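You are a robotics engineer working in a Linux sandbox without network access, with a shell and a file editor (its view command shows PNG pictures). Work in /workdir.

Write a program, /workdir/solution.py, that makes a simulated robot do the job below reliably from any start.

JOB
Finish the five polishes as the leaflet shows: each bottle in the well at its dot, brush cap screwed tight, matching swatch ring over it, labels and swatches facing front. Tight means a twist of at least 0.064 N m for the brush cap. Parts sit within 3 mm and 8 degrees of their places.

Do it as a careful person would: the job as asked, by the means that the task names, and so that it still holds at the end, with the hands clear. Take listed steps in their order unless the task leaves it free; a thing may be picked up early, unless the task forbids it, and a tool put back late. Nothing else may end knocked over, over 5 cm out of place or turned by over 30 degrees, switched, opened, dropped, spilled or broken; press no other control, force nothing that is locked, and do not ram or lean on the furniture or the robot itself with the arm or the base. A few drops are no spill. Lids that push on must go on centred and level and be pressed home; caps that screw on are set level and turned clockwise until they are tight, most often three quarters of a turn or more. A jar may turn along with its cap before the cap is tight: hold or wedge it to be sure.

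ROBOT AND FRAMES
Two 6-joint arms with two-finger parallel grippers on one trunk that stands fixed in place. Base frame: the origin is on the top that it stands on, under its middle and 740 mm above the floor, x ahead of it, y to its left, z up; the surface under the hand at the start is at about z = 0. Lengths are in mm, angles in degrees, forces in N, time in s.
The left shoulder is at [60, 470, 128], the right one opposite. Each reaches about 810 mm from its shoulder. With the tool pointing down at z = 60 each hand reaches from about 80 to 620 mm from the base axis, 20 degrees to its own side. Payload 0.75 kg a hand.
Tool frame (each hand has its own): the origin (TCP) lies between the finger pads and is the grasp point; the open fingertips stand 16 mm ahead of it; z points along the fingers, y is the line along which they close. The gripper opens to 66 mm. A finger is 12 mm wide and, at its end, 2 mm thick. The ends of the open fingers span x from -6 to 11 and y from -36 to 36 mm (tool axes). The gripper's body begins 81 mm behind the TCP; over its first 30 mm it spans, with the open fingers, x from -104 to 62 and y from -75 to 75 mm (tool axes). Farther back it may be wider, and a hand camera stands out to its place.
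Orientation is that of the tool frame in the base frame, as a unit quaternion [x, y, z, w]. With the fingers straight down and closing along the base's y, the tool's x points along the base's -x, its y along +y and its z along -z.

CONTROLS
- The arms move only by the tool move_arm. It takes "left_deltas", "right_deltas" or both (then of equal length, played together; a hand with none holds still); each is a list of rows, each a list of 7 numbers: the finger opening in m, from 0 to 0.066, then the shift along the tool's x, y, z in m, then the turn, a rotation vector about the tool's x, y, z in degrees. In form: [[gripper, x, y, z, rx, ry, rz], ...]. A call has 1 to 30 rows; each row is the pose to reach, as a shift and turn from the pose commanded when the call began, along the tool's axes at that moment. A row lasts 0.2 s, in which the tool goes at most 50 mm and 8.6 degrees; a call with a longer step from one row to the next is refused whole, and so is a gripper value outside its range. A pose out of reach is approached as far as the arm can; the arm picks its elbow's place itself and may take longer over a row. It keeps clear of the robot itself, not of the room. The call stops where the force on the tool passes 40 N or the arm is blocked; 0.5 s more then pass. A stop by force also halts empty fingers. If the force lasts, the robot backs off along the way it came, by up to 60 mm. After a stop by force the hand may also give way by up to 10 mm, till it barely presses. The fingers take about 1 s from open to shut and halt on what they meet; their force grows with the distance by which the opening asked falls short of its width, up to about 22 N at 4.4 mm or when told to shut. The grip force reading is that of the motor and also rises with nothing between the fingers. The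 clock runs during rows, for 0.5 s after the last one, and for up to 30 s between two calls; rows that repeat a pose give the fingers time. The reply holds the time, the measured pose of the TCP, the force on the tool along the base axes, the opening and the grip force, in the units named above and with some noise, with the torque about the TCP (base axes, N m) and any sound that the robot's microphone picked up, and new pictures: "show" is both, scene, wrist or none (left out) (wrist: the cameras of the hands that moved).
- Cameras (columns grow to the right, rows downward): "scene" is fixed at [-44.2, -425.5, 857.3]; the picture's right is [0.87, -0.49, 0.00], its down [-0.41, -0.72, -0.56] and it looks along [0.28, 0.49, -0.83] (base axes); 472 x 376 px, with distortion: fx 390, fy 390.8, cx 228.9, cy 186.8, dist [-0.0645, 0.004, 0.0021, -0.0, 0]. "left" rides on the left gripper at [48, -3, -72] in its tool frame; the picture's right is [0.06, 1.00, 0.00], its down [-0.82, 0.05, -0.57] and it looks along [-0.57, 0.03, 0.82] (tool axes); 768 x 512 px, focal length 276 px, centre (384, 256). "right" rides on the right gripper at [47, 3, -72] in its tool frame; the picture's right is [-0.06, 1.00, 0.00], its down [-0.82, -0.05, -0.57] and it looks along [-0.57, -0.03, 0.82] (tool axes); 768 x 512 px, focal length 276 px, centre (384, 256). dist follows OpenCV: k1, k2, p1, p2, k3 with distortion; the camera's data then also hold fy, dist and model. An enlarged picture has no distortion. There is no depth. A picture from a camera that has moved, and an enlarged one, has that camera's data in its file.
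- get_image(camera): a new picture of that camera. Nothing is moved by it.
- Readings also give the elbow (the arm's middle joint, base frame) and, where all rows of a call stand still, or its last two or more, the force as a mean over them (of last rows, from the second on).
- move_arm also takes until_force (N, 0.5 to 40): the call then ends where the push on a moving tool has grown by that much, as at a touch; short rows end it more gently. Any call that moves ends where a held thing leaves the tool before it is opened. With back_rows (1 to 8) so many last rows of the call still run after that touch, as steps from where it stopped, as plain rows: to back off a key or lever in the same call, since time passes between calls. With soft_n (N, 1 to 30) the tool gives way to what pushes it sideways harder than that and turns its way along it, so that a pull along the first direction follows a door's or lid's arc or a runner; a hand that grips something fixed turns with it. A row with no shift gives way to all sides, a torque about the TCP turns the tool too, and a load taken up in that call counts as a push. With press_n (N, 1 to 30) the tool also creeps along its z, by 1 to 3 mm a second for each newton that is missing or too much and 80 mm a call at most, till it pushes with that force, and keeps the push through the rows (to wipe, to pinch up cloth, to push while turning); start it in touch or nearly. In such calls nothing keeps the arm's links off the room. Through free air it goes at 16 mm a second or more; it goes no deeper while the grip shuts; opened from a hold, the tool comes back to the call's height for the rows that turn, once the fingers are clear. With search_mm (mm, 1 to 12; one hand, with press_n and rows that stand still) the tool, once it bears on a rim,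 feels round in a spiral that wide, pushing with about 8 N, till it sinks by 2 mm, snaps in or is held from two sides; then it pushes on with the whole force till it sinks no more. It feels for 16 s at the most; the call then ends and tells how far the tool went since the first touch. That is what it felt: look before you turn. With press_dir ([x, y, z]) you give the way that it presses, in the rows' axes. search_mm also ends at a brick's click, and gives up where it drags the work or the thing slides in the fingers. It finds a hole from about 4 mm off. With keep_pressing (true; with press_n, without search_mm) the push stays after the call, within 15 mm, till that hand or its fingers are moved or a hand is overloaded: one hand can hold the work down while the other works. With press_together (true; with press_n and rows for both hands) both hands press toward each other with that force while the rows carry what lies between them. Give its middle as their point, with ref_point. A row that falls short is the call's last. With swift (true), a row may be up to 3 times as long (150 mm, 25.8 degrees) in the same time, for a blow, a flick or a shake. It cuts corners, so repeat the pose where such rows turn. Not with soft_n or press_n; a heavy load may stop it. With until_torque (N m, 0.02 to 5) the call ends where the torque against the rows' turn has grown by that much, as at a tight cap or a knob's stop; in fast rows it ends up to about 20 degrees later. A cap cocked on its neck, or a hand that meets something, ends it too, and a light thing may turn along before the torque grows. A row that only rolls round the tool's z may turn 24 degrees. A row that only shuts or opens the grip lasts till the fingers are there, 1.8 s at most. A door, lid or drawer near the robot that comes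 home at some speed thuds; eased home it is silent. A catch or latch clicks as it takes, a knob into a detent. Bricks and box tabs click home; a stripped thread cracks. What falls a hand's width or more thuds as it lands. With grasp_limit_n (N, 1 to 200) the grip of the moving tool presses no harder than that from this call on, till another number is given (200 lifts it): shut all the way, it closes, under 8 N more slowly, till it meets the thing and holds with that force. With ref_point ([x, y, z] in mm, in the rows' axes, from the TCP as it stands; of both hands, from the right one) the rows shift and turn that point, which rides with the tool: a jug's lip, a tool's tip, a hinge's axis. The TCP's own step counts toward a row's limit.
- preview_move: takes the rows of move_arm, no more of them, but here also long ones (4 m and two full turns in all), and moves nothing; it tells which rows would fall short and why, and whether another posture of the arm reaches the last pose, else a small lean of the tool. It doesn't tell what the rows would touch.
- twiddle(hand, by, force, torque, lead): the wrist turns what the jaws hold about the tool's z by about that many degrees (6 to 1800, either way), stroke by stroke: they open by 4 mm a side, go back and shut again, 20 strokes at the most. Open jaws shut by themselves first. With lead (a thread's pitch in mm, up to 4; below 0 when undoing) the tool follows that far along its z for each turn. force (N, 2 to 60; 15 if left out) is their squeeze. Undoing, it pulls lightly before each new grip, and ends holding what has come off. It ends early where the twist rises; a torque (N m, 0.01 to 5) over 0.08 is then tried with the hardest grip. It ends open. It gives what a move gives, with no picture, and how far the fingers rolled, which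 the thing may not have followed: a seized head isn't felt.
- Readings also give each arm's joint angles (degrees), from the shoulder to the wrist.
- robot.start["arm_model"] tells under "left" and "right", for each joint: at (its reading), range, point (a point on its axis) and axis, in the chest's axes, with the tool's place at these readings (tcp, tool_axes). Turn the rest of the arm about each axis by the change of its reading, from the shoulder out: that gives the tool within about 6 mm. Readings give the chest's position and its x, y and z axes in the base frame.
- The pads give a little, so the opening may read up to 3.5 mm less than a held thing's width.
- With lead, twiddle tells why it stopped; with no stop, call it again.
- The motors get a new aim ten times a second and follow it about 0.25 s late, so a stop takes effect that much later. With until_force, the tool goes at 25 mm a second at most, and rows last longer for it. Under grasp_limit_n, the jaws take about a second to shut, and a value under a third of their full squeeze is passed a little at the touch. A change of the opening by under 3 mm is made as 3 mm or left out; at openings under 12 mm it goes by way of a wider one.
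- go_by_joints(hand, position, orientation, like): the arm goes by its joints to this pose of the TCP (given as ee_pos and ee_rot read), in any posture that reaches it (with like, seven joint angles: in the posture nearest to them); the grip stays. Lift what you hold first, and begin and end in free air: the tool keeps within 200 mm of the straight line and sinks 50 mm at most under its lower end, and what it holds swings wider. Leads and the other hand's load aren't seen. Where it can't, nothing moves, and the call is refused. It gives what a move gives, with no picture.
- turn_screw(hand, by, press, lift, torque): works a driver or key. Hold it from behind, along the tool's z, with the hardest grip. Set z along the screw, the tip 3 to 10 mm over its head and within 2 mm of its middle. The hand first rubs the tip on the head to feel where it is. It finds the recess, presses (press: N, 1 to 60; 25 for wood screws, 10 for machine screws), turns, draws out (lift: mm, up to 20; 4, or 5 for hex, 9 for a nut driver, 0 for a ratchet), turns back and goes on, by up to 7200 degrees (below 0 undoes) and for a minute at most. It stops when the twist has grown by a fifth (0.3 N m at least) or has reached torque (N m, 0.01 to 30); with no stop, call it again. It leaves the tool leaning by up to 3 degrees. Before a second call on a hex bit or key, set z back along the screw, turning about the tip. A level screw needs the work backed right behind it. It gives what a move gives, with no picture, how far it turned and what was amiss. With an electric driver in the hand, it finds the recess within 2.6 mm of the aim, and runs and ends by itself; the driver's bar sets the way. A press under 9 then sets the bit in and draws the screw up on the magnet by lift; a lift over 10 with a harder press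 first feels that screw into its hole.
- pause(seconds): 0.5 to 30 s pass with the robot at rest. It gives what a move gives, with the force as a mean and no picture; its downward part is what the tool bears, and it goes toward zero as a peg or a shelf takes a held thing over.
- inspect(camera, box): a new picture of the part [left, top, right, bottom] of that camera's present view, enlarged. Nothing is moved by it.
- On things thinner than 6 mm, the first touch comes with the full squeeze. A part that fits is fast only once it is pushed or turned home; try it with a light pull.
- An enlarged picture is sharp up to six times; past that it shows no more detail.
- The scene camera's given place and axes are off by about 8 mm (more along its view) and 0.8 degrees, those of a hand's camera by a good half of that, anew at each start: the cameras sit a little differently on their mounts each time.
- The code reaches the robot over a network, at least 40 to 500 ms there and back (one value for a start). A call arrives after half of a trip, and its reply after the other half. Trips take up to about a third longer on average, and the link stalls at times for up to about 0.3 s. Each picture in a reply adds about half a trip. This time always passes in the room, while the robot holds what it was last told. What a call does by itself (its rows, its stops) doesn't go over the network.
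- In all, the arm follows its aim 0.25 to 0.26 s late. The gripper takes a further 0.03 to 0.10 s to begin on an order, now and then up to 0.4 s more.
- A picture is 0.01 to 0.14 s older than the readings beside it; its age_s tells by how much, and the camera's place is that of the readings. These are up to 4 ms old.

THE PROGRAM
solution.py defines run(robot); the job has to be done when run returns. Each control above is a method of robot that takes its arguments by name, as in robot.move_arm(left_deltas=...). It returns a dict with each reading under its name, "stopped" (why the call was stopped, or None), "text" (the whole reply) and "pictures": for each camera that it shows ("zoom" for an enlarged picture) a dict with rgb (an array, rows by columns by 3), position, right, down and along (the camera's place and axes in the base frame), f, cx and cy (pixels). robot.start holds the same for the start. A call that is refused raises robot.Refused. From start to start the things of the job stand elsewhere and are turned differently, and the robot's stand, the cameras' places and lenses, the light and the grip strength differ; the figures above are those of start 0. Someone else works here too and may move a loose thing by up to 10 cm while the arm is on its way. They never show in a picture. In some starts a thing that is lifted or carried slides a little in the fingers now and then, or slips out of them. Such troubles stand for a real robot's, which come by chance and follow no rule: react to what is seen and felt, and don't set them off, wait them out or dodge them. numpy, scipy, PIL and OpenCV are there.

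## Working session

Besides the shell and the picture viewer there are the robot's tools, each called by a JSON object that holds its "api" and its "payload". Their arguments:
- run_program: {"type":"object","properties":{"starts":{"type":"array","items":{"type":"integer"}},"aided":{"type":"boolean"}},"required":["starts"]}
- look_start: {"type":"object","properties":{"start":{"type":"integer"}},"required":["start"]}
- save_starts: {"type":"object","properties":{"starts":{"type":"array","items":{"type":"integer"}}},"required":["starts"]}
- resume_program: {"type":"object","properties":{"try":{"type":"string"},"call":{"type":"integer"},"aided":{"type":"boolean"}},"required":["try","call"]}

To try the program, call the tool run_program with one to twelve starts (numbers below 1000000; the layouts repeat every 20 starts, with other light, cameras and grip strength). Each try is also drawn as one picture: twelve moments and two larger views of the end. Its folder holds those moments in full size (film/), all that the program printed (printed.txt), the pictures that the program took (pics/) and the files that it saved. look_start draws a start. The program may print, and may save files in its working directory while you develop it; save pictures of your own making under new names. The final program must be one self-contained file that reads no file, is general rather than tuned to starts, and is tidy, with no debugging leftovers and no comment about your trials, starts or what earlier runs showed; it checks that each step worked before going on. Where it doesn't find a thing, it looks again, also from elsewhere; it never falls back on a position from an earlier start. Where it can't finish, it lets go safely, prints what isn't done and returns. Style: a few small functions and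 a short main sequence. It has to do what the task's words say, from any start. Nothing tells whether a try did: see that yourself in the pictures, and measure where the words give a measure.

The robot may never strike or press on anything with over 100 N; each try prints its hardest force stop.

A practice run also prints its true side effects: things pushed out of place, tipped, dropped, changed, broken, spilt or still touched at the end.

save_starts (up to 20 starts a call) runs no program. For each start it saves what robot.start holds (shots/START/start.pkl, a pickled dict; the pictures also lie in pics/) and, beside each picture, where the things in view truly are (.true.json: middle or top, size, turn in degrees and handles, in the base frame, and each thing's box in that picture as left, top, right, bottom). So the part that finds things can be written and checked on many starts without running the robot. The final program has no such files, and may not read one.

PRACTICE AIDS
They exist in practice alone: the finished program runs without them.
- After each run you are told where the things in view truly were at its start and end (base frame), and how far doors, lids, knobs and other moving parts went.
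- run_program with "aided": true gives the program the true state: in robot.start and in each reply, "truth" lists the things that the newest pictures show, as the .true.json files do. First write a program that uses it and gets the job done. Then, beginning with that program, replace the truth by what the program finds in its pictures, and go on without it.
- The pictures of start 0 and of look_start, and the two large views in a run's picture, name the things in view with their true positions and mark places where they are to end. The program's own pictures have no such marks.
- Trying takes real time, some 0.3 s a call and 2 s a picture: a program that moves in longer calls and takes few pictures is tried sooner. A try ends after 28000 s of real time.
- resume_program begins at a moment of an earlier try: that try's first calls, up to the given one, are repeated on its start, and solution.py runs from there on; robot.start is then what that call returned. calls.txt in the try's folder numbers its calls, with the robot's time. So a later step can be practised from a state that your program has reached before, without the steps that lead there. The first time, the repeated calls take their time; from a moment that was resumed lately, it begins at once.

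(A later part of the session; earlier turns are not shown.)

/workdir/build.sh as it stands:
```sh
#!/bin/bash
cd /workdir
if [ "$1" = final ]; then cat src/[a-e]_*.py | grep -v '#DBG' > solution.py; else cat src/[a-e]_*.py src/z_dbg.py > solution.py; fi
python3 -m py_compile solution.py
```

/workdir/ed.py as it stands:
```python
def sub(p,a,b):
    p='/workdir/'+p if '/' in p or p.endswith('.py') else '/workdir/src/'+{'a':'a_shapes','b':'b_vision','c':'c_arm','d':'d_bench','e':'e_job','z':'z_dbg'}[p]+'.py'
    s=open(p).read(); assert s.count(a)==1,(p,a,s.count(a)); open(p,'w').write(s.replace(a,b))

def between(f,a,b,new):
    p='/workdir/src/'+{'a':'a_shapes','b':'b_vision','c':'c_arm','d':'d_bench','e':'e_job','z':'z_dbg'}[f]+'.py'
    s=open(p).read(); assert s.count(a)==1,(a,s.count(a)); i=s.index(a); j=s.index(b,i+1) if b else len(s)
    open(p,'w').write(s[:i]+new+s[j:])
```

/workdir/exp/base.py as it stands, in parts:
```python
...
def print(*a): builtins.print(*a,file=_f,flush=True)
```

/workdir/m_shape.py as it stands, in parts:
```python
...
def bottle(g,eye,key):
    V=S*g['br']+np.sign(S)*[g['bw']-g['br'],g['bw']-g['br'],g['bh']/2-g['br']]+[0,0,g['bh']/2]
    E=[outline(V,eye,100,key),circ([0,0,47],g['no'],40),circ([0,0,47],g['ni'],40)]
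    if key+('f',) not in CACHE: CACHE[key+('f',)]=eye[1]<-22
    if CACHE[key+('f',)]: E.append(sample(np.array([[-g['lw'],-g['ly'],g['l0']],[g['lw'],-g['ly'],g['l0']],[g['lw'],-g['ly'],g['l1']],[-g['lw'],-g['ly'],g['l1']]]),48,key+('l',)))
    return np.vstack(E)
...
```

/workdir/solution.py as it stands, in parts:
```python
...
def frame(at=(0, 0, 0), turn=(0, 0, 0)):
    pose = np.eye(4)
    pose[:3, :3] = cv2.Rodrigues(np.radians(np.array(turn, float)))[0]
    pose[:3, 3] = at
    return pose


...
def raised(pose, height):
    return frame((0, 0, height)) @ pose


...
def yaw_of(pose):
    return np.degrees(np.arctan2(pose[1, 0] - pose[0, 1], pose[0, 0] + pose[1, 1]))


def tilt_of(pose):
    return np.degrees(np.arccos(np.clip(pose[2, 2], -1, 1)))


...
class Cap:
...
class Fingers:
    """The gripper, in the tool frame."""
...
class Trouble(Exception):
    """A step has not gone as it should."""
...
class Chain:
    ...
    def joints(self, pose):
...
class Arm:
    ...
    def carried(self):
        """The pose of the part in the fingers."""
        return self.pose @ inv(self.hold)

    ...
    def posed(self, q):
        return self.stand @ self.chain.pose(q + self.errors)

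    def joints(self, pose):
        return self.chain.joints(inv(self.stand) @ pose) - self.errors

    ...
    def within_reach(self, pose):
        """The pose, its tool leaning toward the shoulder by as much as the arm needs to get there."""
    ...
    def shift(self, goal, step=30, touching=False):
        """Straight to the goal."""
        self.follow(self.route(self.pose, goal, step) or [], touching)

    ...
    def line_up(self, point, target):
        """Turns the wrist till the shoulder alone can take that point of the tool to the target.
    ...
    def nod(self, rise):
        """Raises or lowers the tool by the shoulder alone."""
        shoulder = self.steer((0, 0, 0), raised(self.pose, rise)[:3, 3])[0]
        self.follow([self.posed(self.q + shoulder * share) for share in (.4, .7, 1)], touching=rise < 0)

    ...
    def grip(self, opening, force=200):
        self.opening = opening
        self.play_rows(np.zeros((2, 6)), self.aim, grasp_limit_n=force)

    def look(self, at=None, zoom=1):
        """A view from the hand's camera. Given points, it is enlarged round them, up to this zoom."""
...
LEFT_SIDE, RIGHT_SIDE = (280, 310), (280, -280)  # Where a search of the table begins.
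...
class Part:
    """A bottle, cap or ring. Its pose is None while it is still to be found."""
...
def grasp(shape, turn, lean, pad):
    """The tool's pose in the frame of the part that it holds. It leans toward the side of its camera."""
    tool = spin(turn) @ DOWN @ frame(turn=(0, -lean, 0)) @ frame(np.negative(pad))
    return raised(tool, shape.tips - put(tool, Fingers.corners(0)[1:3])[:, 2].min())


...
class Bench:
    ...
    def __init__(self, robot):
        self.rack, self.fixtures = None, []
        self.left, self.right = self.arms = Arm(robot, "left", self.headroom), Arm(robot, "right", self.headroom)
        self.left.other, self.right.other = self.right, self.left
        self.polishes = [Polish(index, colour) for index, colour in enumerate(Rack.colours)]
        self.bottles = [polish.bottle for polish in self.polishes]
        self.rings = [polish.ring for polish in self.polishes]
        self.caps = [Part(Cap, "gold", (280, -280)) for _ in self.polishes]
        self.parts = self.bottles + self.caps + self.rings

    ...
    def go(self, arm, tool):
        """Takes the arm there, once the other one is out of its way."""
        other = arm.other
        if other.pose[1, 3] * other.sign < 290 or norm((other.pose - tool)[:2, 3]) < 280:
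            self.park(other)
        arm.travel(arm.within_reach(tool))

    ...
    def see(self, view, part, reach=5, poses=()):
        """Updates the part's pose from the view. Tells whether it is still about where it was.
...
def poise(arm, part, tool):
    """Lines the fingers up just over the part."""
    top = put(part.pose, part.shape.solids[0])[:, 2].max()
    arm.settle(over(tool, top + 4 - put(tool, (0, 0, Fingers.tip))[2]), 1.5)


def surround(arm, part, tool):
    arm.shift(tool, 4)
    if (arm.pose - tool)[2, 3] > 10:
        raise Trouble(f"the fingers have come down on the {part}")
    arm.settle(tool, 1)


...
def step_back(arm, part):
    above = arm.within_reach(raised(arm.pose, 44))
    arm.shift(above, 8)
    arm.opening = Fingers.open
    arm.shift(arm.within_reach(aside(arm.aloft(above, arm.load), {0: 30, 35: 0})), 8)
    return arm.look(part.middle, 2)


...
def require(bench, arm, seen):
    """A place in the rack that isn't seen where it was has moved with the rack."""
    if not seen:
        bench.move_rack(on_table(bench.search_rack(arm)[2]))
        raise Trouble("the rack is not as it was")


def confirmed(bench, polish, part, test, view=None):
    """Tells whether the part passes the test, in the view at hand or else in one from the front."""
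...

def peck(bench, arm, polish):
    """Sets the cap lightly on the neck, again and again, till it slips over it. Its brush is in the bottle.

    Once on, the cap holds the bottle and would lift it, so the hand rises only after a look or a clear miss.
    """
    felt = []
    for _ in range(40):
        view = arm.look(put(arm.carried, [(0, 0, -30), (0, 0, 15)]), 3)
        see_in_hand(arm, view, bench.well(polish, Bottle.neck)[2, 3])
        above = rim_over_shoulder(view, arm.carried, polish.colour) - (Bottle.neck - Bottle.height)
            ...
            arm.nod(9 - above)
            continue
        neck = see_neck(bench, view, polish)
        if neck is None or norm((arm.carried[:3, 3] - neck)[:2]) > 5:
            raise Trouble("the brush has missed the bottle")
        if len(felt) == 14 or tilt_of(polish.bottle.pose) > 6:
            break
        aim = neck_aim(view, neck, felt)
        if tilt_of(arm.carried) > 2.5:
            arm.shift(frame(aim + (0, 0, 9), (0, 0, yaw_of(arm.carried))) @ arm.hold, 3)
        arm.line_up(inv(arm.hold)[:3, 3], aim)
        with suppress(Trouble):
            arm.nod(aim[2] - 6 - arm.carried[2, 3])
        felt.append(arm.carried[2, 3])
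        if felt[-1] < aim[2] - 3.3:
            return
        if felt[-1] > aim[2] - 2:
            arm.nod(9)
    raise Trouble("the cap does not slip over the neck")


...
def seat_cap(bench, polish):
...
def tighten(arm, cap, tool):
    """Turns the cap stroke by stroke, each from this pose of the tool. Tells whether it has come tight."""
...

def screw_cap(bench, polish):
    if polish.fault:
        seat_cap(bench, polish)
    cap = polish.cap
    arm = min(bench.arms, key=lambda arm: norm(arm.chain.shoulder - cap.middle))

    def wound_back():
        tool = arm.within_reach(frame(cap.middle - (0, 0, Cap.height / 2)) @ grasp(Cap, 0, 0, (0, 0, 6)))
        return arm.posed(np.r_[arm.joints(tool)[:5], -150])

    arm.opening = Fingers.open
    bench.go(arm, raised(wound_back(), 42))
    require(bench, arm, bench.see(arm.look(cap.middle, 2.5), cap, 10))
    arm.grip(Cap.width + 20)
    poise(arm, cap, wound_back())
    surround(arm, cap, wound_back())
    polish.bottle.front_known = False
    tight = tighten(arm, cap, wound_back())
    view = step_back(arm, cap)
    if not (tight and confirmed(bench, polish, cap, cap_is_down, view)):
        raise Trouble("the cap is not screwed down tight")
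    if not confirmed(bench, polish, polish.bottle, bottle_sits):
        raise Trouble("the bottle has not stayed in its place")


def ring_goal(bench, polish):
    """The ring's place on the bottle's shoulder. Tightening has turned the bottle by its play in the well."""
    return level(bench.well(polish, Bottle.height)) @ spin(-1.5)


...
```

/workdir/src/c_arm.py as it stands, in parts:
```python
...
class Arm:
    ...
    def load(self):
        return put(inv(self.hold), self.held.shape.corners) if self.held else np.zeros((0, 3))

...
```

```bash
cd /workdir && python3 - <<'E'
from ed import sub, between
sub('d', 'Part(Cap, "gold", (280, -280))', 'Part(Cap, "gold", RIGHT_SIDE)')
sub('e', """        if tilt_of(arm.carried) > 2.5:
            arm.shift(frame(aim + (0, 0, 9), (0, 0, yaw_of(arm.carried))) @ arm.hold, 3)
        arm.line_up(inv(arm.hold)[:3, 3], aim)
        with suppress(Trouble):
            arm.nod(aim[2] - 6 - arm.carried[2, 3])
        felt.append(arm.carried[2, 3])
""", """        felt.append(touch_down(arm, aim))
""")
sub('e', """def peck(bench, arm, polish):
""", '''def touch_down(arm, aim):
    """Lowers the cap, upright, toward a little under this point. Gives the height at which its rim stops."""
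    if tilt_of(arm.carried) > 2.5:
        arm.shift(frame(aim + (0, 0, 9), (0, 0, yaw_of(arm.carried))) @ arm.hold, 3)
    arm.line_up(inv(arm.hold)[:3, 3], aim)
    with suppress(Trouble):
        arm.nod(aim[2] - 6 - arm.carried[2, 3])
    return arm.carried[2, 3]


def peck(bench, arm, polish):
''')
between('e', "def screw_cap(bench, polish):", "def ring_goal", '''def wound_back(arm, cap):
    """The tool's pose for a stroke: round the cap from above, the wrist turned back as far as it goes."""
    tool = arm.within_reach(frame(cap.middle - (0, 0, Cap.height / 2)) @ grasp(Cap, 0, 0, (0, 0, 6)))
    return arm.posed(np.r_[arm.joints(tool)[:5], -150])


def screw_cap(bench, polish):
    if polish.fault:
        seat_cap(bench, polish)
    cap = polish.cap
    arm = min(bench.arms, key=lambda arm: norm(arm.chain.shoulder - cap.middle))
    arm.opening = Fingers.open
    bench.go(arm, raised(wound_back(arm, cap), 42))
    require(bench, arm, bench.see(arm.look(cap.middle, 2.5), cap, 10))
    tool = wound_back(arm, cap)
    arm.grip(Cap.width + 20)
    poise(arm, cap, tool)
    surround(arm, cap, tool)
    polish.bottle.front_known = False
    tight = tighten(arm, cap, tool)
    view = step_back(arm, cap)
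    if not (tight and confirmed(bench, polish, cap, cap_is_down, view)):
        raise Trouble("the cap is not screwed down tight")
    if not confirmed(bench, polish, polish.bottle, bottle_sits):
        raise Trouble("the bottle has not stayed in its place")


''')
E
./build.sh && timeout 500 python3 fake.py 0 2>&1 | tail -4; ./build.sh final && python3 lint.py; grep -n "#" solution.py
```

```text
things 15
0 sim 2037 wall 110 calls 1226
long refine 24
long peck 27
never used run
never used __str__
False 1792
16:# ---------------------------------------------------------------- geometry
80:# ---------------------------------------------------------------- shapes
81:# Edges are rows of point and direction, in the thing's own frame. Its front is at -y.
134:# A shape lists where its colour shows (painted), how it rests as a rule (stance) and after a fall, and how it is held:
135:# the spot on the pads that meets its axis, the height of the fingertips, and the tool's turns and leans.
320:# ---------------------------------------------------------------- vision
322:# Hue, its tolerance, and least saturation.
325:# Slack of a fit: shifts along and turns about the part's own axes.
586:# ---------------------------------------------------------------- arms
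868:# ---------------------------------------------------------------- the bench and what stands on it
870:SURE = .6  # The least fit of a thing that is newly found.
871:LEFT_SIDE, RIGHT_SIDE = (280, 310), (280, -280)  # Where a search of the table begins.
1227:# ---------------------------------------------------------------- handling
1450:# ---------------------------------------------------------------- the leaflet's steps
```

{"api": "run_program", "payload": {"starts": [434,435,439,440,441,443,445,446,452,457,464,467]}}

```text
start 434: the program ran to its end; ended at 1295 s after 935 calls; force stops 0; side effects: none; picture: runs/034_start434/film.png
truly, at the start (base frame, mm): house color rack middle [373.0, -57.0, 11.0], turned -87.0 degrees; house polish bottle middle [309.0, 312.0, 30.0], turned -115.0 degrees; house polish bottle middle [311.0, 239.0, 30.0], turned 82.0 degrees; house polish bottle middle [316.0, 152.0, 30.0], turned 47.0 degrees; house polish bottle middle [385.0, 284.0, 30.0], turned -99.0 degrees; house polish bottle middle [382.0, 184.0, 30.0], turned -162.0 degrees; swatch ring middle [299.0, -265.0, 19.0], turned -94.0 degrees; swatch ring middle [296.0, -311.0, 19.0], turned -94.0 degrees; swatch ring middle [293.0, -357.0, 19.0], turned -94.0 degrees; swatch ring middle [290.0, -403.0, 19.0], turned -94.0 degrees; swatch ring middle [287.0, -449.0, 19.0], turned -94.0 degrees; brush cap middle [368.0, -270.0, 41.0], turned -94.0 degrees; brush cap middle [390.0, -315.0, 15.0], turned -90.0 degrees; brush cap middle [362.0, -362.0, 41.0], turned -94.0 degrees; brush cap middle [359.0, -407.0, 41.0], turned -94.0 degrees; brush cap middle [356.0, -453.0, 41.0], turned -94.0 degrees
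truly, at the end (base frame, mm): house color rack middle [373.0, -57.0, 11.0], turned -87.0 degrees; house polish bottle middle [379.0, -56.0, 33.0], turned -90.0 degrees; house polish bottle middle [385.0, -172.0, 33.0], turned -88.0 degrees; house polish bottle middle [374.0, 60.0, 33.0], turned -90.0 degrees; house polish bottle middle [376.0, 2.0, 33.0], turned -90.0 degrees; house polish bottle middle [382.0, -114.0, 33.0], turned -87.0 degrees; swatch ring middle [380.0, -113.0, 58.0], turned -86.0 degrees; swatch ring middle [372.0, 60.0, 58.0], turned -89.0 degrees; swatch ring middle [383.0, -172.0, 58.0], turned -86.0 degrees; swatch ring middle [378.0, -56.0, 58.0], turned -88.0 degrees; swatch ring middle [375.0, 2.0, 58.0], turned -87.0 degrees; brush cap middle [374.0, 60.0, 48.0], turned -133.0 degrees; brush cap middle [385.0, -172.0, 48.0], turned 93.0 degrees; brush cap middle [376.0, 2.0, 48.0], turned 11.0 degrees; brush cap middle [379.0, -56.0, 48.0], turned -69.0 degrees; brush cap middle [382.0, -114.0, 48.0], turned -53.0 degrees

start 435: the program ran to its end; ended at 1139 s after 672 calls; force stops 0; side effects: none; picture: runs/034_start435/film.png
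truly, at the start (base frame, mm): house color rack middle [322.0, 63.0, 11.0], turned -75.0 degrees; house polish bottle middle [262.0, 420.0, 30.0], turned -84.0 degrees; house polish bottle middle [260.0, 352.0, 30.0], turned -98.0 degrees; house polish bottle middle [249.0, 300.0, 30.0], turned 53.0 degrees; house polish bottle middle [333.0, 387.0, 30.0], turned -95.0 degrees; house polish bottle middle [343.0, 338.0, 30.0], turned 154.0 degrees; swatch ring middle [259.0, -159.0, 19.0], turned -93.0 degrees; swatch ring middle [257.0, -205.0, 19.0], turned -93.0 degrees; swatch ring middle [255.0, -251.0, 19.0], turned -93.0 degrees; swatch ring middle [252.0, -297.0, 19.0], turned -93.0 degrees; swatch ring middle [255.0, -355.0, 19.0], turned 8.0 degrees; brush cap middle [328.0, -163.0, 41.0], turned -93.0 degrees; brush cap middle [326.0, -209.0, 41.0], turned -93.0 degrees; brush cap middle [323.0, -255.0, 41.0], turned -93.0 degrees; brush cap middle [321.0, -301.0, 41.0], turned -93.0 degrees; brush cap middle [319.0, -346.0, 41.0], turned -93.0 degrees
truly, at the end (base frame, mm): house color rack middle [322.0, 62.0, 11.0], turned -75.0 degrees; house polish bottle middle [329.0, 64.0, 33.0], turned -78.0 degrees; house polish bottle middle [358.0, -49.0, 33.0], turned -75.0 degrees; house polish bottle middle [299.0, 177.0, 33.0], turned -77.0 degrees; house polish bottle middle [314.0, 120.0, 33.0], turned -78.0 degrees; house polish bottle middle [344.0, 7.0, 33.0], turned -76.0 degrees; swatch ring middle [342.0, 7.0, 58.0], turned -71.0 degrees; swatch ring middle [297.0, 176.0, 58.0], turned -77.0 degrees; swatch ring middle [357.0, -49.0, 58.0], turned -75.0 degrees; swatch ring middle [328.0, 64.0, 58.0], turned -78.0 degrees; swatch ring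 middle [312.0, 119.0, 58.0], turned -77.0 degrees; brush cap middle [299.0, 177.0, 48.0], turned -44.0 degrees; brush cap middle [314.0, 120.0, 48.0], turned -110.0 degrees; brush cap middle [329.0, 64.0, 48.0], turned -88.0 degrees; brush cap middle [344.0, 7.0, 48.0], turned -77.0 degrees; brush cap middle [358.0, -49.0, 48.0], turned -78.0 degrees

start 439: the program ran to its end; ended at 1385 s after 740 calls; force stops 0; side effects: none; picture: runs/034_start439/film.png
truly, at the start (base frame, mm): house color rack middle [339.0, 62.0, 11.0], turned -104.0 degrees; house polish bottle middle [288.0, 449.0, 30.0], turned -108.0 degrees; house polish bottle middle [279.0, 391.0, 30.0], turned -173.0 degrees; house polish bottle middle [233.0, 324.0, 30.0], turned -111.0 degrees; house polish bottle middle [339.0, 390.0, 30.0], turned -119.0 degrees; house polish bottle middle [309.0, 325.0, 30.0], turned -105.0 degrees; swatch ring middle [282.0, -147.0, 19.0], turned -99.0 degrees; swatch ring middle [274.0, -192.0, 19.0], turned -99.0 degrees; swatch ring middle [267.0, -238.0, 19.0], turned -99.0 degrees; swatch ring middle [260.0, -283.0, 19.0], turned -99.0 degrees; swatch ring middle [253.0, -329.0, 19.0], turned -99.0 degrees; brush cap middle [350.0, -157.0, 41.0], turned -99.0 degrees; brush cap middle [342.0, -203.0, 41.0], turned -99.0 degrees; brush cap middle [335.0, -248.0, 41.0], turned -99.0 degrees; brush cap middle [328.0, -294.0, 41.0], turned -99.0 degrees; brush cap middle [321.0, -339.0, 41.0], turned -99.0 degrees
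truly, at the end (base frame, mm): house color rack middle [339.0, 63.0, 11.0], turned -104.0 degrees; house polish bottle middle [345.0, 61.0, 33.0], turned -107.0 degrees; house polish bottle middle [318.0, -51.0, 33.0], turned -104.0 degrees; house polish bottle middle [373.0, 174.0, 33.0], turned -105.0 degrees; house polish bottle middle [359.0, 117.0, 33.0], turned -106.0 degrees; house polish bottle middle [331.0, 5.0, 33.0], turned -105.0 degrees; swatch ring middle [329.0, 7.0, 58.0], turned -105.0 degrees; swatch ring middle [371.0, 174.0, 58.0], turned -105.0 degrees; swatch ring middle [316.0, -50.0, 58.0], turned -107.0 degrees; swatch ring middle [344.0, 62.0, 58.0], turned -105.0 degrees; swatch ring middle [358.0, 117.0, 58.0], turned -104.0 degrees; brush cap middle [318.0, -51.0, 48.0], turned -91.0 degrees; brush cap middle [373.0, 174.0, 48.0], turned -59.0 degrees; brush cap middle [359.0, 117.0, 48.0], turned -40.0 degrees; brush cap middle [345.0, 61.0, 48.0], turned -74.0 degrees; brush cap middle [331.0, 5.0, 48.0], turned -38.0 degrees

start 440: the program ran to its end; ended at 1204 s after 775 calls; force stops 0; side effects: none; picture: runs/034_start440/film.png
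truly, at the start (base frame, mm): house color rack middle [358.0, 57.0, 11.0], turned 100.0 degrees; house polish bottle middle [254.0, 334.0, 30.0], turned -39.0 degrees; house polish bottle middle [273.0, 283.0, 30.0], turned -92.0 degrees; house polish bottle middle [352.0, 379.0, 30.0], turned -100.0 degrees; house polish bottle middle [341.0, 288.0, 30.0], turned 80.0 degrees; swatch ring middle [245.0, -149.0, 19.0], turned -89.0 degrees; swatch ring middle [245.0, -195.0, 19.0], turned -89.0 degrees; swatch ring middle [246.0, -241.0, 19.0], turned -89.0 degrees; swatch ring middle [246.0, -287.0, 19.0], turned -89.0 degrees; swatch ring middle [247.0, -333.0, 19.0], turned -89.0 degrees; brush cap middle [313.0, -148.0, 41.0], turned -89.0 degrees; brush cap middle [314.0, -194.0, 41.0], turned -89.0 degrees; brush cap middle [315.0, -240.0, 41.0], turned -89.0 degrees; brush cap middle [315.0, -286.0, 41.0], turned -89.0 degrees; brush cap middle [316.0, -332.0, 41.0], turned -89.0 degrees; polish set leaflet middle [549.0, 19.0, 133.0], turned -92.0 degrees
truly, at the end (base frame, mm): house color rack middle [358.0, 57.0, 11.0], turned 100.0 degrees; house polish bottle middle [352.0, 56.0, 33.0], turned 98.0 degrees; house polish bottle middle [332.0, 170.0, 33.0], turned 97.0 degrees; house polish bottle middle [373.0, -58.0, 33.0], turned 100.0 degrees; house polish bottle middle [362.0, -1.0, 33.0], turned 98.0 degrees; house polish bottle middle [342.0, 113.0, 33.0], turned 98.0 degrees; swatch ring middle [344.0, 112.0, 58.0], turned 99.0 degrees; swatch ring middle [375.0, -58.0, 58.0], turned 99.0 degrees; swatch ring middle [334.0, 169.0, 58.0], turned 98.0 degrees; swatch ring middle [354.0, 57.0, 58.0], turned 98.0 degrees; swatch ring middle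 [365.0, 0.0, 58.0], turned 98.0 degrees; brush cap middle [332.0, 170.0, 48.0], turned -51.0 degrees; brush cap middle [342.0, 113.0, 48.0], turned -61.0 degrees; brush cap middle [352.0, 56.0, 48.0], turned -90.0 degrees; brush cap middle [362.0, -1.0, 48.0], turned -76.0 degrees; brush cap middle [373.0, -58.0, 48.0], turned -52.0 degrees

start 441: the program ran to its end; ended at 1286 s after 806 calls; force stops 0; side effects: none; picture: runs/034_start441/film.png
truly, at the start (base frame, mm): house color rack middle [311.0, 48.0, 11.0], turned -93.0 degrees; house polish bottle middle [260.0, 353.0, 30.0], turned -101.0 degrees; house polish bottle middle [251.0, 267.0, 30.0], turned -139.0 degrees; house polish bottle middle [335.0, 384.0, 30.0], turned -98.0 degrees; house polish bottle middle [349.0, 311.0, 30.0], turned -162.0 degrees; swatch ring middle [243.0, -164.0, 19.0], turned -90.0 degrees; swatch ring middle [243.0, -210.0, 19.0], turned -90.0 degrees; swatch ring middle [243.0, -256.0, 19.0], turned -90.0 degrees; swatch ring middle [243.0, -302.0, 19.0], turned -90.0 degrees; swatch ring middle [244.0, -362.0, 19.0], turned 77.0 degrees; brush cap middle [312.0, -165.0, 41.0], turned -90.0 degrees; brush cap middle [312.0, -211.0, 41.0], turned -90.0 degrees; brush cap middle [312.0, -257.0, 41.0], turned -90.0 degrees; brush cap middle [285.0, -310.0, 15.0], turned 86.0 degrees; brush cap middle [312.0, -349.0, 41.0], turned -90.0 degrees; brush board middle [277.0, -257.0, 19.0], turned -90.0 degrees
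truly, at the end (base frame, mm): house color rack middle [311.0, 48.0, 11.0], turned -93.0 degrees; house polish bottle middle [317.0, 47.0, 33.0], turned -93.0 degrees; house polish bottle middle [313.0, -68.0, 33.0], turned -93.0 degrees; house polish bottle middle [323.0, 163.0, 33.0], turned -96.0 degrees; house polish bottle middle [320.0, 105.0, 33.0], turned -96.0 degrees; house polish bottle middle [315.0, -11.0, 33.0], turned -93.0 degrees; swatch ring middle [313.0, -11.0, 58.0], turned -91.0 degrees; swatch ring middle [322.0, 163.0, 58.0], turned -95.0 degrees; swatch ring middle [311.0, -68.0, 58.0], turned -91.0 degrees; swatch ring middle [316.0, 47.0, 58.0], turned -94.0 degrees; swatch ring middle [319.0, 105.0, 58.0], turned -96.0 degrees; brush cap middle [323.0, 163.0, 48.0], turned -49.0 degrees; brush cap middle [320.0, 105.0, 48.0], turned -119.0 degrees; brush cap middle [317.0, 47.0, 48.0], turned -39.0 degrees; brush cap middle [313.0, -68.0, 48.0], turned -52.0 degrees; brush cap middle [315.0, -11.0, 48.0], turned -57.0 degrees

start 443: the program ran to its end; ended at 1667 s after 1242 calls; force stops 0; side effects: none; picture: runs/034_start443/film.png
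truly, at the start (base frame, mm): house color rack middle [284.0, 47.0, 11.0], turned -79.0 degrees; house polish bottle middle [256.0, 351.0, 30.0], turned -91.0 degrees; house polish bottle middle [267.0, 284.0, 30.0], turned -80.0 degrees; house polish bottle middle [324.0, 395.0, 30.0], turned -88.0 degrees; house polish bottle middle [332.0, 324.0, 30.0], turned -74.0 degrees; swatch ring middle [257.0, -166.0, 19.0], turned -93.0 degrees; swatch ring middle [255.0, -212.0, 19.0], turned -93.0 degrees; swatch ring middle [253.0, -258.0, 19.0], turned -93.0 degrees; swatch ring middle [251.0, -304.0, 19.0], turned -93.0 degrees; swatch ring middle [243.0, -364.0, 19.0], turned 176.0 degrees; brush cap middle [326.0, -169.0, 41.0], turned -93.0 degrees; brush cap middle [324.0, -215.0, 41.0], turned -93.0 degrees; brush cap middle [348.0, -277.0, 15.0], turned 93.0 degrees; brush cap middle [320.0, -307.0, 41.0], turned -93.0 degrees; brush cap middle [318.0, -353.0, 41.0], turned -93.0 degrees; brush board middle [287.0, -260.0, 19.0], turned -93.0 degrees
truly, at the end (base frame, mm): house color rack middle [283.0, 49.0, 11.0], turned -79.0 degrees; house polish bottle middle [289.0, 50.0, 33.0], turned -80.0 degrees; house polish bottle middle [312.0, -63.0, 33.0], turned -79.0 degrees; house polish bottle middle [268.0, 164.0, 33.0], turned -79.0 degrees; house polish bottle middle [279.0, 107.0, 33.0], turned -80.0 degrees; house polish bottle middle [301.0, -7.0, 33.0], turned -82.0 degrees; swatch ring middle [298.0, -7.0, 58.0], turned -80.0 degrees; swatch ring middle [266.0, 165.0, 58.0], turned -79.0 degrees; swatch ring middle [311.0, -63.0, 58.0], turned -78.0 degrees; swatch ring middle [288.0, 50.0, 58.0], turned -77.0 degrees; swatch ring middle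 [278.0, 107.0, 58.0], turned -81.0 degrees; brush cap middle [268.0, 164.0, 48.0], turned -73.0 degrees; brush cap middle [279.0, 107.0, 48.0], turned -63.0 degrees; brush cap middle [312.0, -63.0, 48.0], turned 9.0 degrees; brush cap middle [289.0, 50.0, 48.0], turned -70.0 degrees; brush cap middle [301.0, -7.0, 48.0], turned -116.0 degrees

start 445: the program ran to its end; ended at 1479 s after 841 calls; force stops 0; side effects: none; picture: runs/034_start445/film.png
truly, at the start (base frame, mm): house color rack middle [300.0, 39.0, 11.0], turned -83.0 degrees; house polish bottle middle [271.0, 439.0, 30.0], turned -81.0 degrees; house polish bottle middle [272.0, 371.0, 30.0], turned -95.0 degrees; house polish bottle middle [278.0, 303.0, 30.0], turned -84.0 degrees; house polish bottle middle [343.0, 409.0, 30.0], turned -92.0 degrees; house polish bottle middle [342.0, 350.0, 30.0], turned 108.0 degrees; swatch ring middle [261.0, -168.0, 19.0], turned -90.0 degrees; swatch ring middle [261.0, -214.0, 19.0], turned -90.0 degrees; swatch ring middle [261.0, -260.0, 19.0], turned -90.0 degrees; swatch ring middle [261.0, -306.0, 19.0], turned -90.0 degrees; swatch ring middle [261.0, -352.0, 19.0], turned -90.0 degrees; brush cap middle [330.0, -168.0, 41.0], turned -90.0 degrees; brush cap middle [330.0, -214.0, 41.0], turned -90.0 degrees; brush cap middle [330.0, -260.0, 41.0], turned -90.0 degrees; brush cap middle [330.0, -306.0, 41.0], turned -90.0 degrees; brush cap middle [330.0, -352.0, 41.0], turned -90.0 degrees
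truly, at the end (base frame, mm): house color rack middle [300.0, 40.0, 11.0], turned -83.0 degrees; house polish bottle middle [306.0, 40.0, 33.0], turned -83.0 degrees; house polish bottle middle [320.0, -75.0, 33.0], turned -84.0 degrees; house polish bottle middle [293.0, 156.0, 33.0], turned -83.0 degrees; house polish bottle middle [300.0, 98.0, 33.0], turned -86.0 degrees; house polish bottle middle [314.0, -16.0, 33.0], turned -83.0 degrees; swatch ring middle [313.0, -16.0, 58.0], turned -84.0 degrees; swatch ring middle [291.0, 156.0, 58.0], turned -85.0 degrees; swatch ring middle [318.0, -75.0, 58.0], turned -81.0 degrees; swatch ring middle [305.0, 40.0, 58.0], turned -81.0 degrees; swatch ring middle [298.0, 99.0, 58.0], turned -85.0 degrees; brush cap middle [293.0, 156.0, 48.0], turned -19.0 degrees; brush cap middle [300.0, 98.0, 48.0], turned -108.0 degrees; brush cap middle [306.0, 40.0, 48.0], turned -145.0 degrees; brush cap middle [314.0, -16.0, 48.0], turned -48.0 degrees; brush cap middle [320.0, -75.0, 48.0], turned -45.0 degrees

start 446: the program ran to its end; ended at 1446 s after 868 calls; force stops 0; side effects: none; picture: runs/034_start446/film.png
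truly, at the start (base frame, mm): house color rack middle [367.0, 47.0, 11.0], turned 95.0 degrees; house polish bottle middle [289.0, 421.0, 30.0], turned -91.0 degrees; house polish bottle middle [279.0, 354.0, 30.0], turned -105.0 degrees; house polish bottle middle [274.0, 286.0, 30.0], turned -94.0 degrees; house polish bottle middle [355.0, 380.0, 30.0], turned -102.0 degrees; house polish bottle middle [346.0, 309.0, 30.0], turned -88.0 degrees; swatch ring middle [258.0, -156.0, 19.0], turned -92.0 degrees; swatch ring middle [256.0, -202.0, 19.0], turned -92.0 degrees; swatch ring middle [255.0, -248.0, 19.0], turned -92.0 degrees; swatch ring middle [253.0, -294.0, 19.0], turned -92.0 degrees; swatch ring middle [251.0, -340.0, 19.0], turned -92.0 degrees; brush cap middle [327.0, -159.0, 41.0], turned -92.0 degrees; brush cap middle [325.0, -205.0, 41.0], turned -92.0 degrees; brush cap middle [323.0, -251.0, 41.0], turned -92.0 degrees; brush cap middle [322.0, -296.0, 41.0], turned -92.0 degrees; brush cap middle [320.0, -342.0, 41.0], turned -92.0 degrees
truly, at the end (base frame, mm): house color rack middle [367.0, 47.0, 11.0], turned 94.0 degrees; house polish bottle middle [361.0, 47.0, 33.0], turned 92.0 degrees; house polish bottle middle [352.0, 163.0, 33.0], turned 94.0 degrees; house polish bottle middle [370.0, -69.0, 33.0], turned 94.0 degrees; house polish bottle middle [365.0, -11.0, 33.0], turned 95.0 degrees; house polish bottle middle [356.0, 104.0, 33.0], turned 91.0 degrees; swatch ring middle [357.0, 104.0, 58.0], turned 91.0 degrees; swatch ring middle [372.0, -69.0, 58.0], turned 92.0 degrees; swatch ring middle [354.0, 164.0, 58.0], turned 93.0 degrees; swatch ring middle [363.0, 48.0, 58.0], turned 91.0 degrees; swatch ring middle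 [366.0, -11.0, 58.0], turned 96.0 degrees; brush cap middle [352.0, 163.0, 48.0], turned -20.0 degrees; brush cap middle [356.0, 104.0, 48.0], turned -64.0 degrees; brush cap middle [361.0, 47.0, 48.0], turned -89.0 degrees; brush cap middle [365.0, -11.0, 48.0], turned -81.0 degrees; brush cap middle [370.0, -69.0, 48.0], turned -88.0 degrees

start 452: the program ran to its end; ended at 1184 s after 845 calls; force stops 0; side effects: none; picture: runs/034_start452/film.png
truly, at the start (base frame, mm): house color rack middle [328.0, -14.0, 11.0], turned -82.0 degrees; house polish bottle middle [340.0, 394.0, 30.0], turned -91.0 degrees; house polish bottle middle [329.0, 327.0, 30.0], turned -105.0 degrees; house polish bottle middle [324.0, 259.0, 30.0], turned -94.0 degrees; house polish bottle middle [406.0, 352.0, 30.0], turned -102.0 degrees; house polish bottle middle [396.0, 282.0, 30.0], turned -88.0 degrees; swatch ring middle [311.0, -218.0, 19.0], turned -90.0 degrees; swatch ring middle [311.0, -264.0, 19.0], turned -90.0 degrees; swatch ring middle [311.0, -310.0, 19.0], turned -90.0 degrees; swatch ring middle [311.0, -356.0, 19.0], turned -90.0 degrees; swatch ring middle [311.0, -402.0, 19.0], turned -90.0 degrees; brush cap middle [352.0, -229.0, 15.0], turned 87.0 degrees; brush cap middle [380.0, -264.0, 41.0], turned -90.0 degrees; brush cap middle [380.0, -310.0, 41.0], turned -90.0 degrees; brush cap middle [380.0, -356.0, 41.0], turned -90.0 degrees; brush cap middle [380.0, -402.0, 41.0], turned -90.0 degrees
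truly, at the end (base frame, mm): house color rack middle [328.0, -14.0, 11.0], turned -82.0 degrees; house polish bottle middle [335.0, -13.0, 33.0], turned -82.0 degrees; house polish bottle middle [352.0, -128.0, 33.0], turned -83.0 degrees; house polish bottle middle [318.0, 102.0, 33.0], turned -83.0 degrees; house polish bottle middle [327.0, 46.0, 33.0], turned -82.0 degrees; house polish bottle middle [344.0, -70.0, 33.0], turned -82.0 degrees; swatch ring middle [342.0, -70.0, 58.0], turned -80.0 degrees; swatch ring middle [317.0, 101.0, 58.0], turned -84.0 degrees; swatch ring middle [350.0, -129.0, 58.0], turned -83.0 degrees; swatch ring middle [333.0, -14.0, 58.0], turned -79.0 degrees; swatch ring middle [326.0, 45.0, 58.0], turned -82.0 degrees; brush cap middle [352.0, -128.0, 48.0], turned -73.0 degrees; brush cap middle [318.0, 102.0, 48.0], turned -47.0 degrees; brush cap middle [327.0, 46.0, 48.0], turned -53.0 degrees; brush cap middle [335.0, -13.0, 48.0], turned -38.0 degrees; brush cap middle [344.0, -70.0, 48.0], turned -67.0 degrees

start 457: the program ran to its end; ended at 1333 s after 770 calls; force stops 0; side effects: none; picture: runs/034_start457/film.png
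truly, at the start (base frame, mm): house color rack middle [352.0, -22.0, 11.0], turned -91.0 degrees; house polish bottle middle [306.0, 329.0, 30.0], turned -82.0 degrees; house polish bottle middle [307.0, 253.0, 30.0], turned 7.0 degrees; house polish bottle middle [311.0, 193.0, 30.0], turned -85.0 degrees; house polish bottle middle [377.0, 298.0, 30.0], turned -93.0 degrees; house polish bottle middle [379.0, 227.0, 30.0], turned -79.0 degrees; swatch ring middle [331.0, -257.0, 19.0], turned -93.0 degrees; swatch ring middle [329.0, -303.0, 19.0], turned -93.0 degrees; swatch ring middle [326.0, -349.0, 19.0], turned -93.0 degrees; swatch ring middle [324.0, -395.0, 19.0], turned -93.0 degrees; swatch ring middle [319.0, -456.0, 19.0], turned 104.0 degrees; brush cap middle [400.0, -261.0, 41.0], turned -93.0 degrees; brush cap middle [398.0, -307.0, 41.0], turned -93.0 degrees; brush cap middle [395.0, -353.0, 41.0], turned -93.0 degrees; brush cap middle [419.0, -403.0, 15.0], turned -97.0 degrees; brush cap middle [390.0, -445.0, 41.0], turned -93.0 degrees
truly, at the end (base frame, mm): house color rack middle [352.0, -22.0, 11.0], turned -91.0 degrees; house polish bottle middle [358.0, -23.0, 33.0], turned -92.0 degrees; house polish bottle middle [357.0, -138.0, 33.0], turned -91.0 degrees; house polish bottle middle [361.0, 94.0, 33.0], turned -94.0 degrees; house polish bottle middle [360.0, 37.0, 33.0], turned -91.0 degrees; house polish bottle middle [358.0, -79.0, 33.0], turned -91.0 degrees; swatch ring middle [356.0, -79.0, 58.0], turned -90.0 degrees; swatch ring middle [359.0, 93.0, 58.0], turned -93.0 degrees; swatch ring middle [355.0, -138.0, 58.0], turned -94.0 degrees; swatch ring middle [357.0, -23.0, 58.0], turned -93.0 degrees; swatch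 ring middle [359.0, 37.0, 58.0], turned -92.0 degrees; brush cap middle [361.0, 94.0, 48.0], turned -27.0 degrees; brush cap middle [360.0, 37.0, 48.0], turned -85.0 degrees; brush cap middle [358.0, -23.0, 48.0], turned -50.0 degrees; brush cap middle [357.0, -138.0, 48.0], turned 135.0 degrees; brush cap middle [358.0, -79.0, 48.0], turned -52.0 degrees

start 464: the program ran to its end; ended at 1516 s after 750 calls; force stops 0; side effects: none; picture: runs/034_start464/film.png
truly, at the start (base frame, mm): house color rack middle [226.0, 19.0, 11.0], turned 87.0 degrees; house polish bottle middle [219.0, 402.0, 30.0], turned -91.0 degrees; house polish bottle middle [212.0, 316.0, 30.0], turned -74.0 degrees; house polish bottle middle [203.0, 267.0, 30.0], turned -94.0 degrees; house polish bottle middle [285.0, 361.0, 30.0], turned -102.0 degrees; house polish bottle middle [276.0, 257.0, 30.0], turned 17.0 degrees; swatch ring middle [218.0, -215.0, 19.0], turned -92.0 degrees; swatch ring middle [217.0, -261.0, 19.0], turned -92.0 degrees; swatch ring middle [215.0, -307.0, 19.0], turned -92.0 degrees; swatch ring middle [213.0, -353.0, 19.0], turned -92.0 degrees; swatch ring middle [212.0, -399.0, 19.0], turned -92.0 degrees; brush cap middle [287.0, -217.0, 41.0], turned -92.0 degrees; brush cap middle [286.0, -263.0, 41.0], turned -92.0 degrees; brush cap middle [284.0, -309.0, 41.0], turned -92.0 degrees; brush cap middle [256.0, -358.0, 15.0], turned -100.0 degrees; brush cap middle [281.0, -401.0, 41.0], turned -92.0 degrees
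truly, at the end (base frame, mm): house color rack middle [226.0, 19.0, 11.0], turned 87.0 degrees; house polish bottle middle [219.0, 20.0, 33.0], turned 87.0 degrees; house polish bottle middle [226.0, 135.0, 33.0], turned 87.0 degrees; house polish bottle middle [213.0, -96.0, 33.0], turned 86.0 degrees; house polish bottle middle [216.0, -38.0, 33.0], turned 86.0 degrees; house polish bottle middle [223.0, 78.0, 33.0], turned 87.0 degrees; swatch ring middle [224.0, 77.0, 58.0], turned 87.0 degrees; swatch ring middle [216.0, -96.0, 58.0], turned 85.0 degrees; swatch ring middle [228.0, 135.0, 58.0], turned 87.0 degrees; swatch ring middle [221.0, 21.0, 58.0], turned 85.0 degrees; swatch ring middle [218.0, -39.0, 58.0], turned 85.0 degrees; brush cap middle [226.0, 135.0, 48.0], turned -44.0 degrees; brush cap middle [223.0, 78.0, 48.0], turned -64.0 degrees; brush cap middle [219.0, 20.0, 48.0], turned -56.0 degrees; brush cap middle [213.0, -96.0, 48.0], turned 62.0 degrees; brush cap middle [216.0, -38.0, 48.0], turned -51.0 degrees

start 467: the program ran to its end; ended at 1374 s after 853 calls; force stops 0; side effects: none; picture: runs/034_start467/film.png
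truly, at the start (base frame, mm): house color rack middle [400.0, 6.0, 11.0], turned 85.0 degrees; house polish bottle middle [308.0, 376.0, 30.0], turned 169.0 degrees; house polish bottle middle [314.0, 307.0, 30.0], turned -108.0 degrees; house polish bottle middle [305.0, 240.0, 30.0], turned -97.0 degrees; house polish bottle middle [392.0, 329.0, 30.0], turned -105.0 degrees; house polish bottle middle [379.0, 259.0, 30.0], turned -91.0 degrees; swatch ring middle [296.0, -219.0, 19.0], turned -86.0 degrees; swatch ring middle [299.0, -265.0, 19.0], turned -86.0 degrees; swatch ring middle [303.0, -310.0, 19.0], turned -86.0 degrees; swatch ring middle [306.0, -356.0, 19.0], turned -86.0 degrees; swatch ring middle [309.0, -402.0, 19.0], turned -86.0 degrees; brush cap middle [365.0, -214.0, 41.0], turned -86.0 degrees; brush cap middle [368.0, -260.0, 41.0], turned -86.0 degrees; brush cap middle [371.0, -306.0, 41.0], turned -86.0 degrees; brush cap middle [344.0, -357.0, 15.0], turned 85.0 degrees; brush cap middle [378.0, -397.0, 41.0], turned -86.0 degrees
truly, at the end (base frame, mm): house color rack middle [400.0, 6.0, 11.0], turned 85.0 degrees; house polish bottle middle [394.0, 7.0, 33.0], turned 85.0 degrees; house polish bottle middle [405.0, 122.0, 33.0], turned 85.0 degrees; house polish bottle middle [382.0, -109.0, 33.0], turned 85.0 degrees; house polish bottle middle [388.0, -51.0, 33.0], turned 85.0 degrees; house polish bottle middle [399.0, 64.0, 33.0], turned 82.0 degrees; swatch ring middle [401.0, 63.0, 58.0], turned 83.0 degrees; swatch ring middle [384.0, -110.0, 58.0], turned 84.0 degrees; swatch ring middle [408.0, 121.0, 58.0], turned 83.0 degrees; swatch ring middle [396.0, 6.0, 58.0], turned 82.0 degrees; swatch ring middle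 [389.0, -51.0, 58.0], turned 87.0 degrees; brush cap middle [405.0, 122.0, 48.0], turned -47.0 degrees; brush cap middle [399.0, 64.0, 48.0], turned -33.0 degrees; brush cap middle [394.0, 7.0, 48.0], turned -47.0 degrees; brush cap middle [382.0, -109.0, 48.0], turned -68.0 degrees; brush cap middle [388.0, -51.0, 48.0], turned -25.0 degrees
```

```bash
cd /workdir && cp solution.py solution_034_final.py && cp -r src src_bak_034 && for d in runs/034_start*; do echo "$d printed: [$(cat $d/printed.txt | head -3)] pics $(ls $d/pics/*.png | wc -l)"; done; ls runs/034_start443 runs/034_start443/film; head -12 runs/034_start443/calls.txt; grep -ihE "stop|thud|left the|crack" runs/034_start*/calls.txt | head
```

```text
runs/034_start434 printed: [] pics 178
runs/034_start435 printed: [] pics 123
runs/034_start439 printed: [] pics 161
runs/034_start440 printed: [] pics 140
runs/034_start441 printed: [] pics 149
runs/034_start443 printed: [] pics 230
runs/034_start445 printed: [] pics 162
runs/034_start446 printed: [] pics 149
runs/034_start452 printed: [] pics 162
runs/034_start457 printed: [] pics 139
runs/034_start464 printed: [] pics 143
runs/034_start467 printed: [] pics 156
runs/034_start443:
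calls.txt
film
film.png
pics
printed.txt
solution.py

runs/034_start443/film:
00_0s.png
01_53s.png
02_97s.png
03_151s.png
04_244s.png
05_378s.png
06_607s.png
07_748s.png
08_920s.png
09_1134s.png
10_1409s.png
11_1667s.png
1 0.9 s go_by_joints
2 4.2 s move_arm
3 5.0 s go_by_joints
4 7.3 s move_arm
5 7.4 s get_image
6 9.3 s move_arm
7 9.4 s get_image
8 12.2 s move_arm
9 12.3 s get_image
10 16.6 s move_arm
11 16.7 s get_image
12 19.4 s move_arm
```

View /workdir/runs/034_start443/film.png

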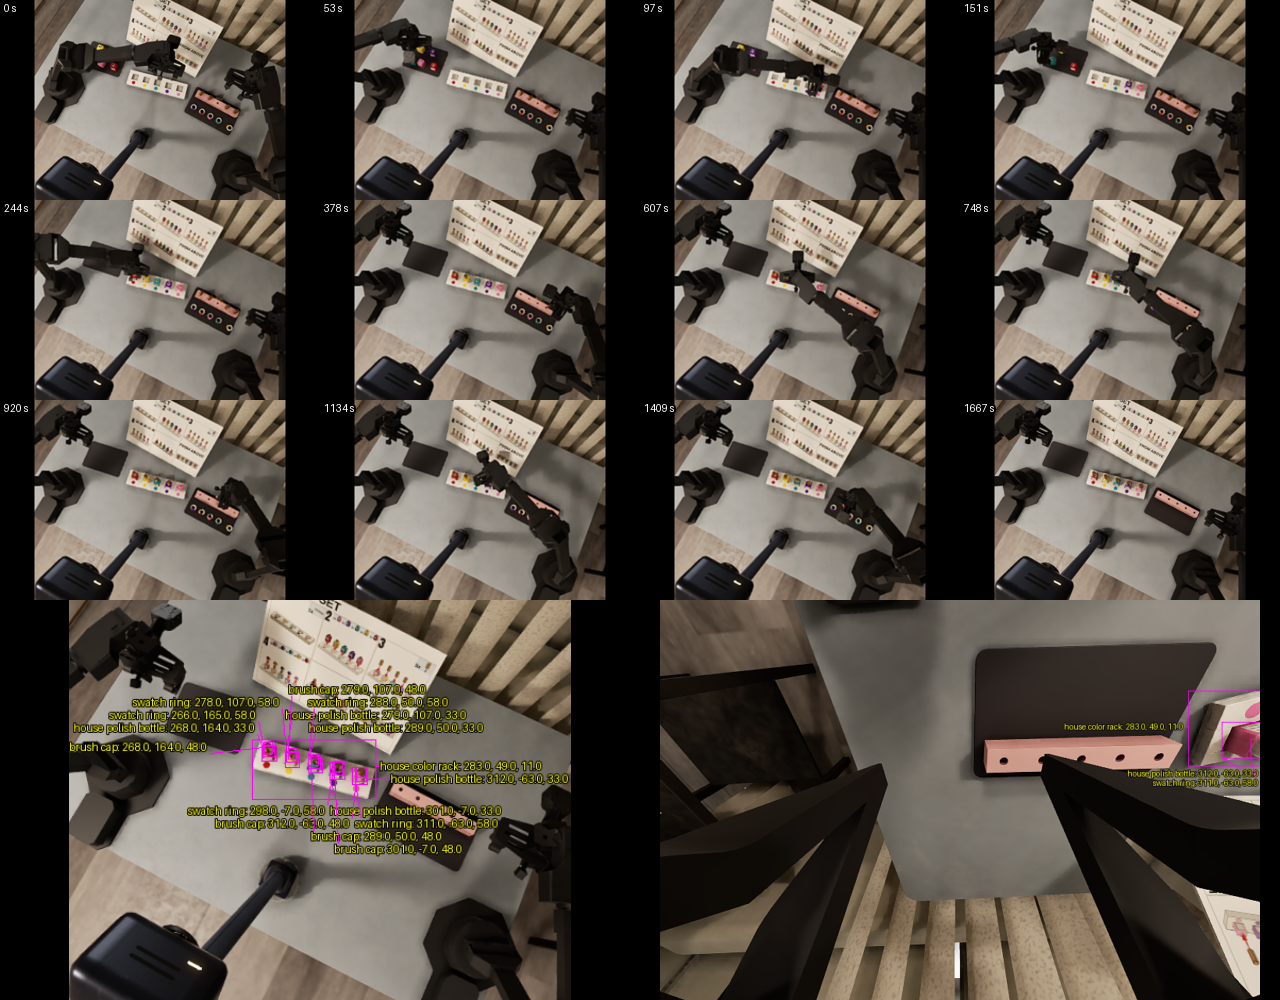

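```bash
cd /workdir && cat > /tmp/seq.py <<'E'
import glob,json,os,sys
for d in sorted(glob.glob('/workdir/runs/%s_start*'%sys.argv[1])):
    js=sorted((p for p in glob.glob(d+'/pics/*.json') if not os.path.basename(p).startswith('000')),key=lambda p:int(os.path.basename(p).split('_')[0]))
    f0=None; s=''
    for p in js:
        j=json.load(open(p)); f=j['f']
        if 'zoom' not in p: f0=f; s+='.'; continue
        z=f/f0
        s+= 'S' if z>3.6 else 'p' if z>2.8 else 'f' if z>2.3 else 'o' if z>1.7 else 'h'
    print(d[-3:],s)
E
python3 /tmp/seq.py 034; cat > /tmp/ends.py <<'E'
import glob,os,sys,cv2,numpy as np
ims=[]
for d in sorted(glob.glob('/workdir/runs/%s_start*'%sys.argv[1])):
    ps=sorted((p for p in glob.glob(d+'/pics/*.png') if 'zoom' not in p),key=lambda p:int(os.path.basename(p).split('_')[0]))
    im=cv2.imread(ps[-1])[20:300]; im=cv2.resize(im,None,fx=.85,fy=.85,interpolation=cv2.INTER_AREA); cv2.putText(im,d[-3:],(5,20),0,.7,(0,255,0),2); ims.append(im)
cv2.imwrite('/tmp/a.png',np.vstack([np.hstack(ims[i:i+2]) for i in range(0,len(ims),2)]))
E
python3 /tmp/ends.py 034
```

```text
434 ..................ohoohoohoohoohooho.oho.SS.SS..SSS.fooppppppppppppppppoppppppoofppppppppppoofppo.f.f.fopoofppppppoo.foohooofofo.ffo.ffo.ffo.ffo.fooo.fooo.fooo.fooo.foo.fooo.f
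435 .................oho..ohoohooho.oh.ho..S.ohpoooppooofpppoofpoofpppppofo.ffo.ffo.ffo.ffo.fohoooo.fohoooo.fooo.fooo.fooo.f
439 ...............ohooho....ohoohooho.SS.f.SS.foopooopoofppoofppppppoo.f.SSS.f.SSS.SSS.SSS.SSS.f.ofpppofo.ffo.ffo.ffo.ffo.fohoooo.fohoooo.fohoooo.fooo.fooo.foo.f
440 ................ohoohooho.ohooho.SSS.f.SSS.foopoooppppoofppo.f.f.fopoofpppppppppoofppofo.ffo.ffo.ffo.ffo.fohoooo.fohoooo.fooo.fooo.fooo.f
441 .................ohoohoohoohooho.SSS.f.ooppppppppppooopppoofpppoofpoohooopppppppppppppppopofo.ffo.ffo.ffo.ffo.fohoooo.fohoooo.fooo.fooo.foo.fooo.f
443 .................ohooho..ohooho....oho.SSS.f.SSS.f.ohpoooppoofpppppppppppppppfpppppppppppppppopppppppppppppppopoofpppppppppppppppfppppppppppppfpppppoohoooffffffofo.ffo.ffo.ffo.ffo.fo.f.f.S.f.ohoooo.foo.fooo.fooo.fooo.fooo.foo.f
445 ..............oho.ohoohoohooho.S.SS.oopppppppoooppoofppppppppppppppppfppppppppoofpppoofppppppppofo.ffo.ffo.ffo.ffo.fohoooo.fooo.fooo.foo.fo.f.f.SS.f.ooo.fooo.f
446 ............ohoohoohooho....oho.SSS.f.SS.fohpppppppoooppoofppppppoofpoofpppppppppppppppfppofo.ffo.ffo.ffo.ffo.fohoooo.foo.fohoooo.fooo.fooo.fooo.f
452 ............ohoohoohoohoohooho.SSS.f.SSS.f.SS.fooppoofppppppoofppoofppppppooho.S.f.oopppppppppppppppopppppofo.ffo.ffo.ffo.ffo.fohoooo.fooo.fooo.fooo.fooo.foo.f
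457 .....................oho....ohoohoohoohooho....SSS.foofppppoofppppppppoofppoofpoohooopofo.ffo.ffo.ffo.ffo.fohoooo.foooo.fooo.fooo.fooo.f
464 ................oho....ohooho..ohoo.SSS.f.....oho.SSS.fofpoofpppoofpoofppoohoooppopofo.ffo.ffo.ffo.ffo.fohoooo.fooo.fooo.foo.fooo.fooo.foo.f
467 ............ohoohooho..ohoohooho.SSS.f.SS.ohpppppppppooopoofppppoofpppppppppppppoo.f.SS.f.ohoooffofo.ffo.ffo.ffo.ffo.fohoooo.foo.fohoooo.fooo.fooo.fooo.f
```

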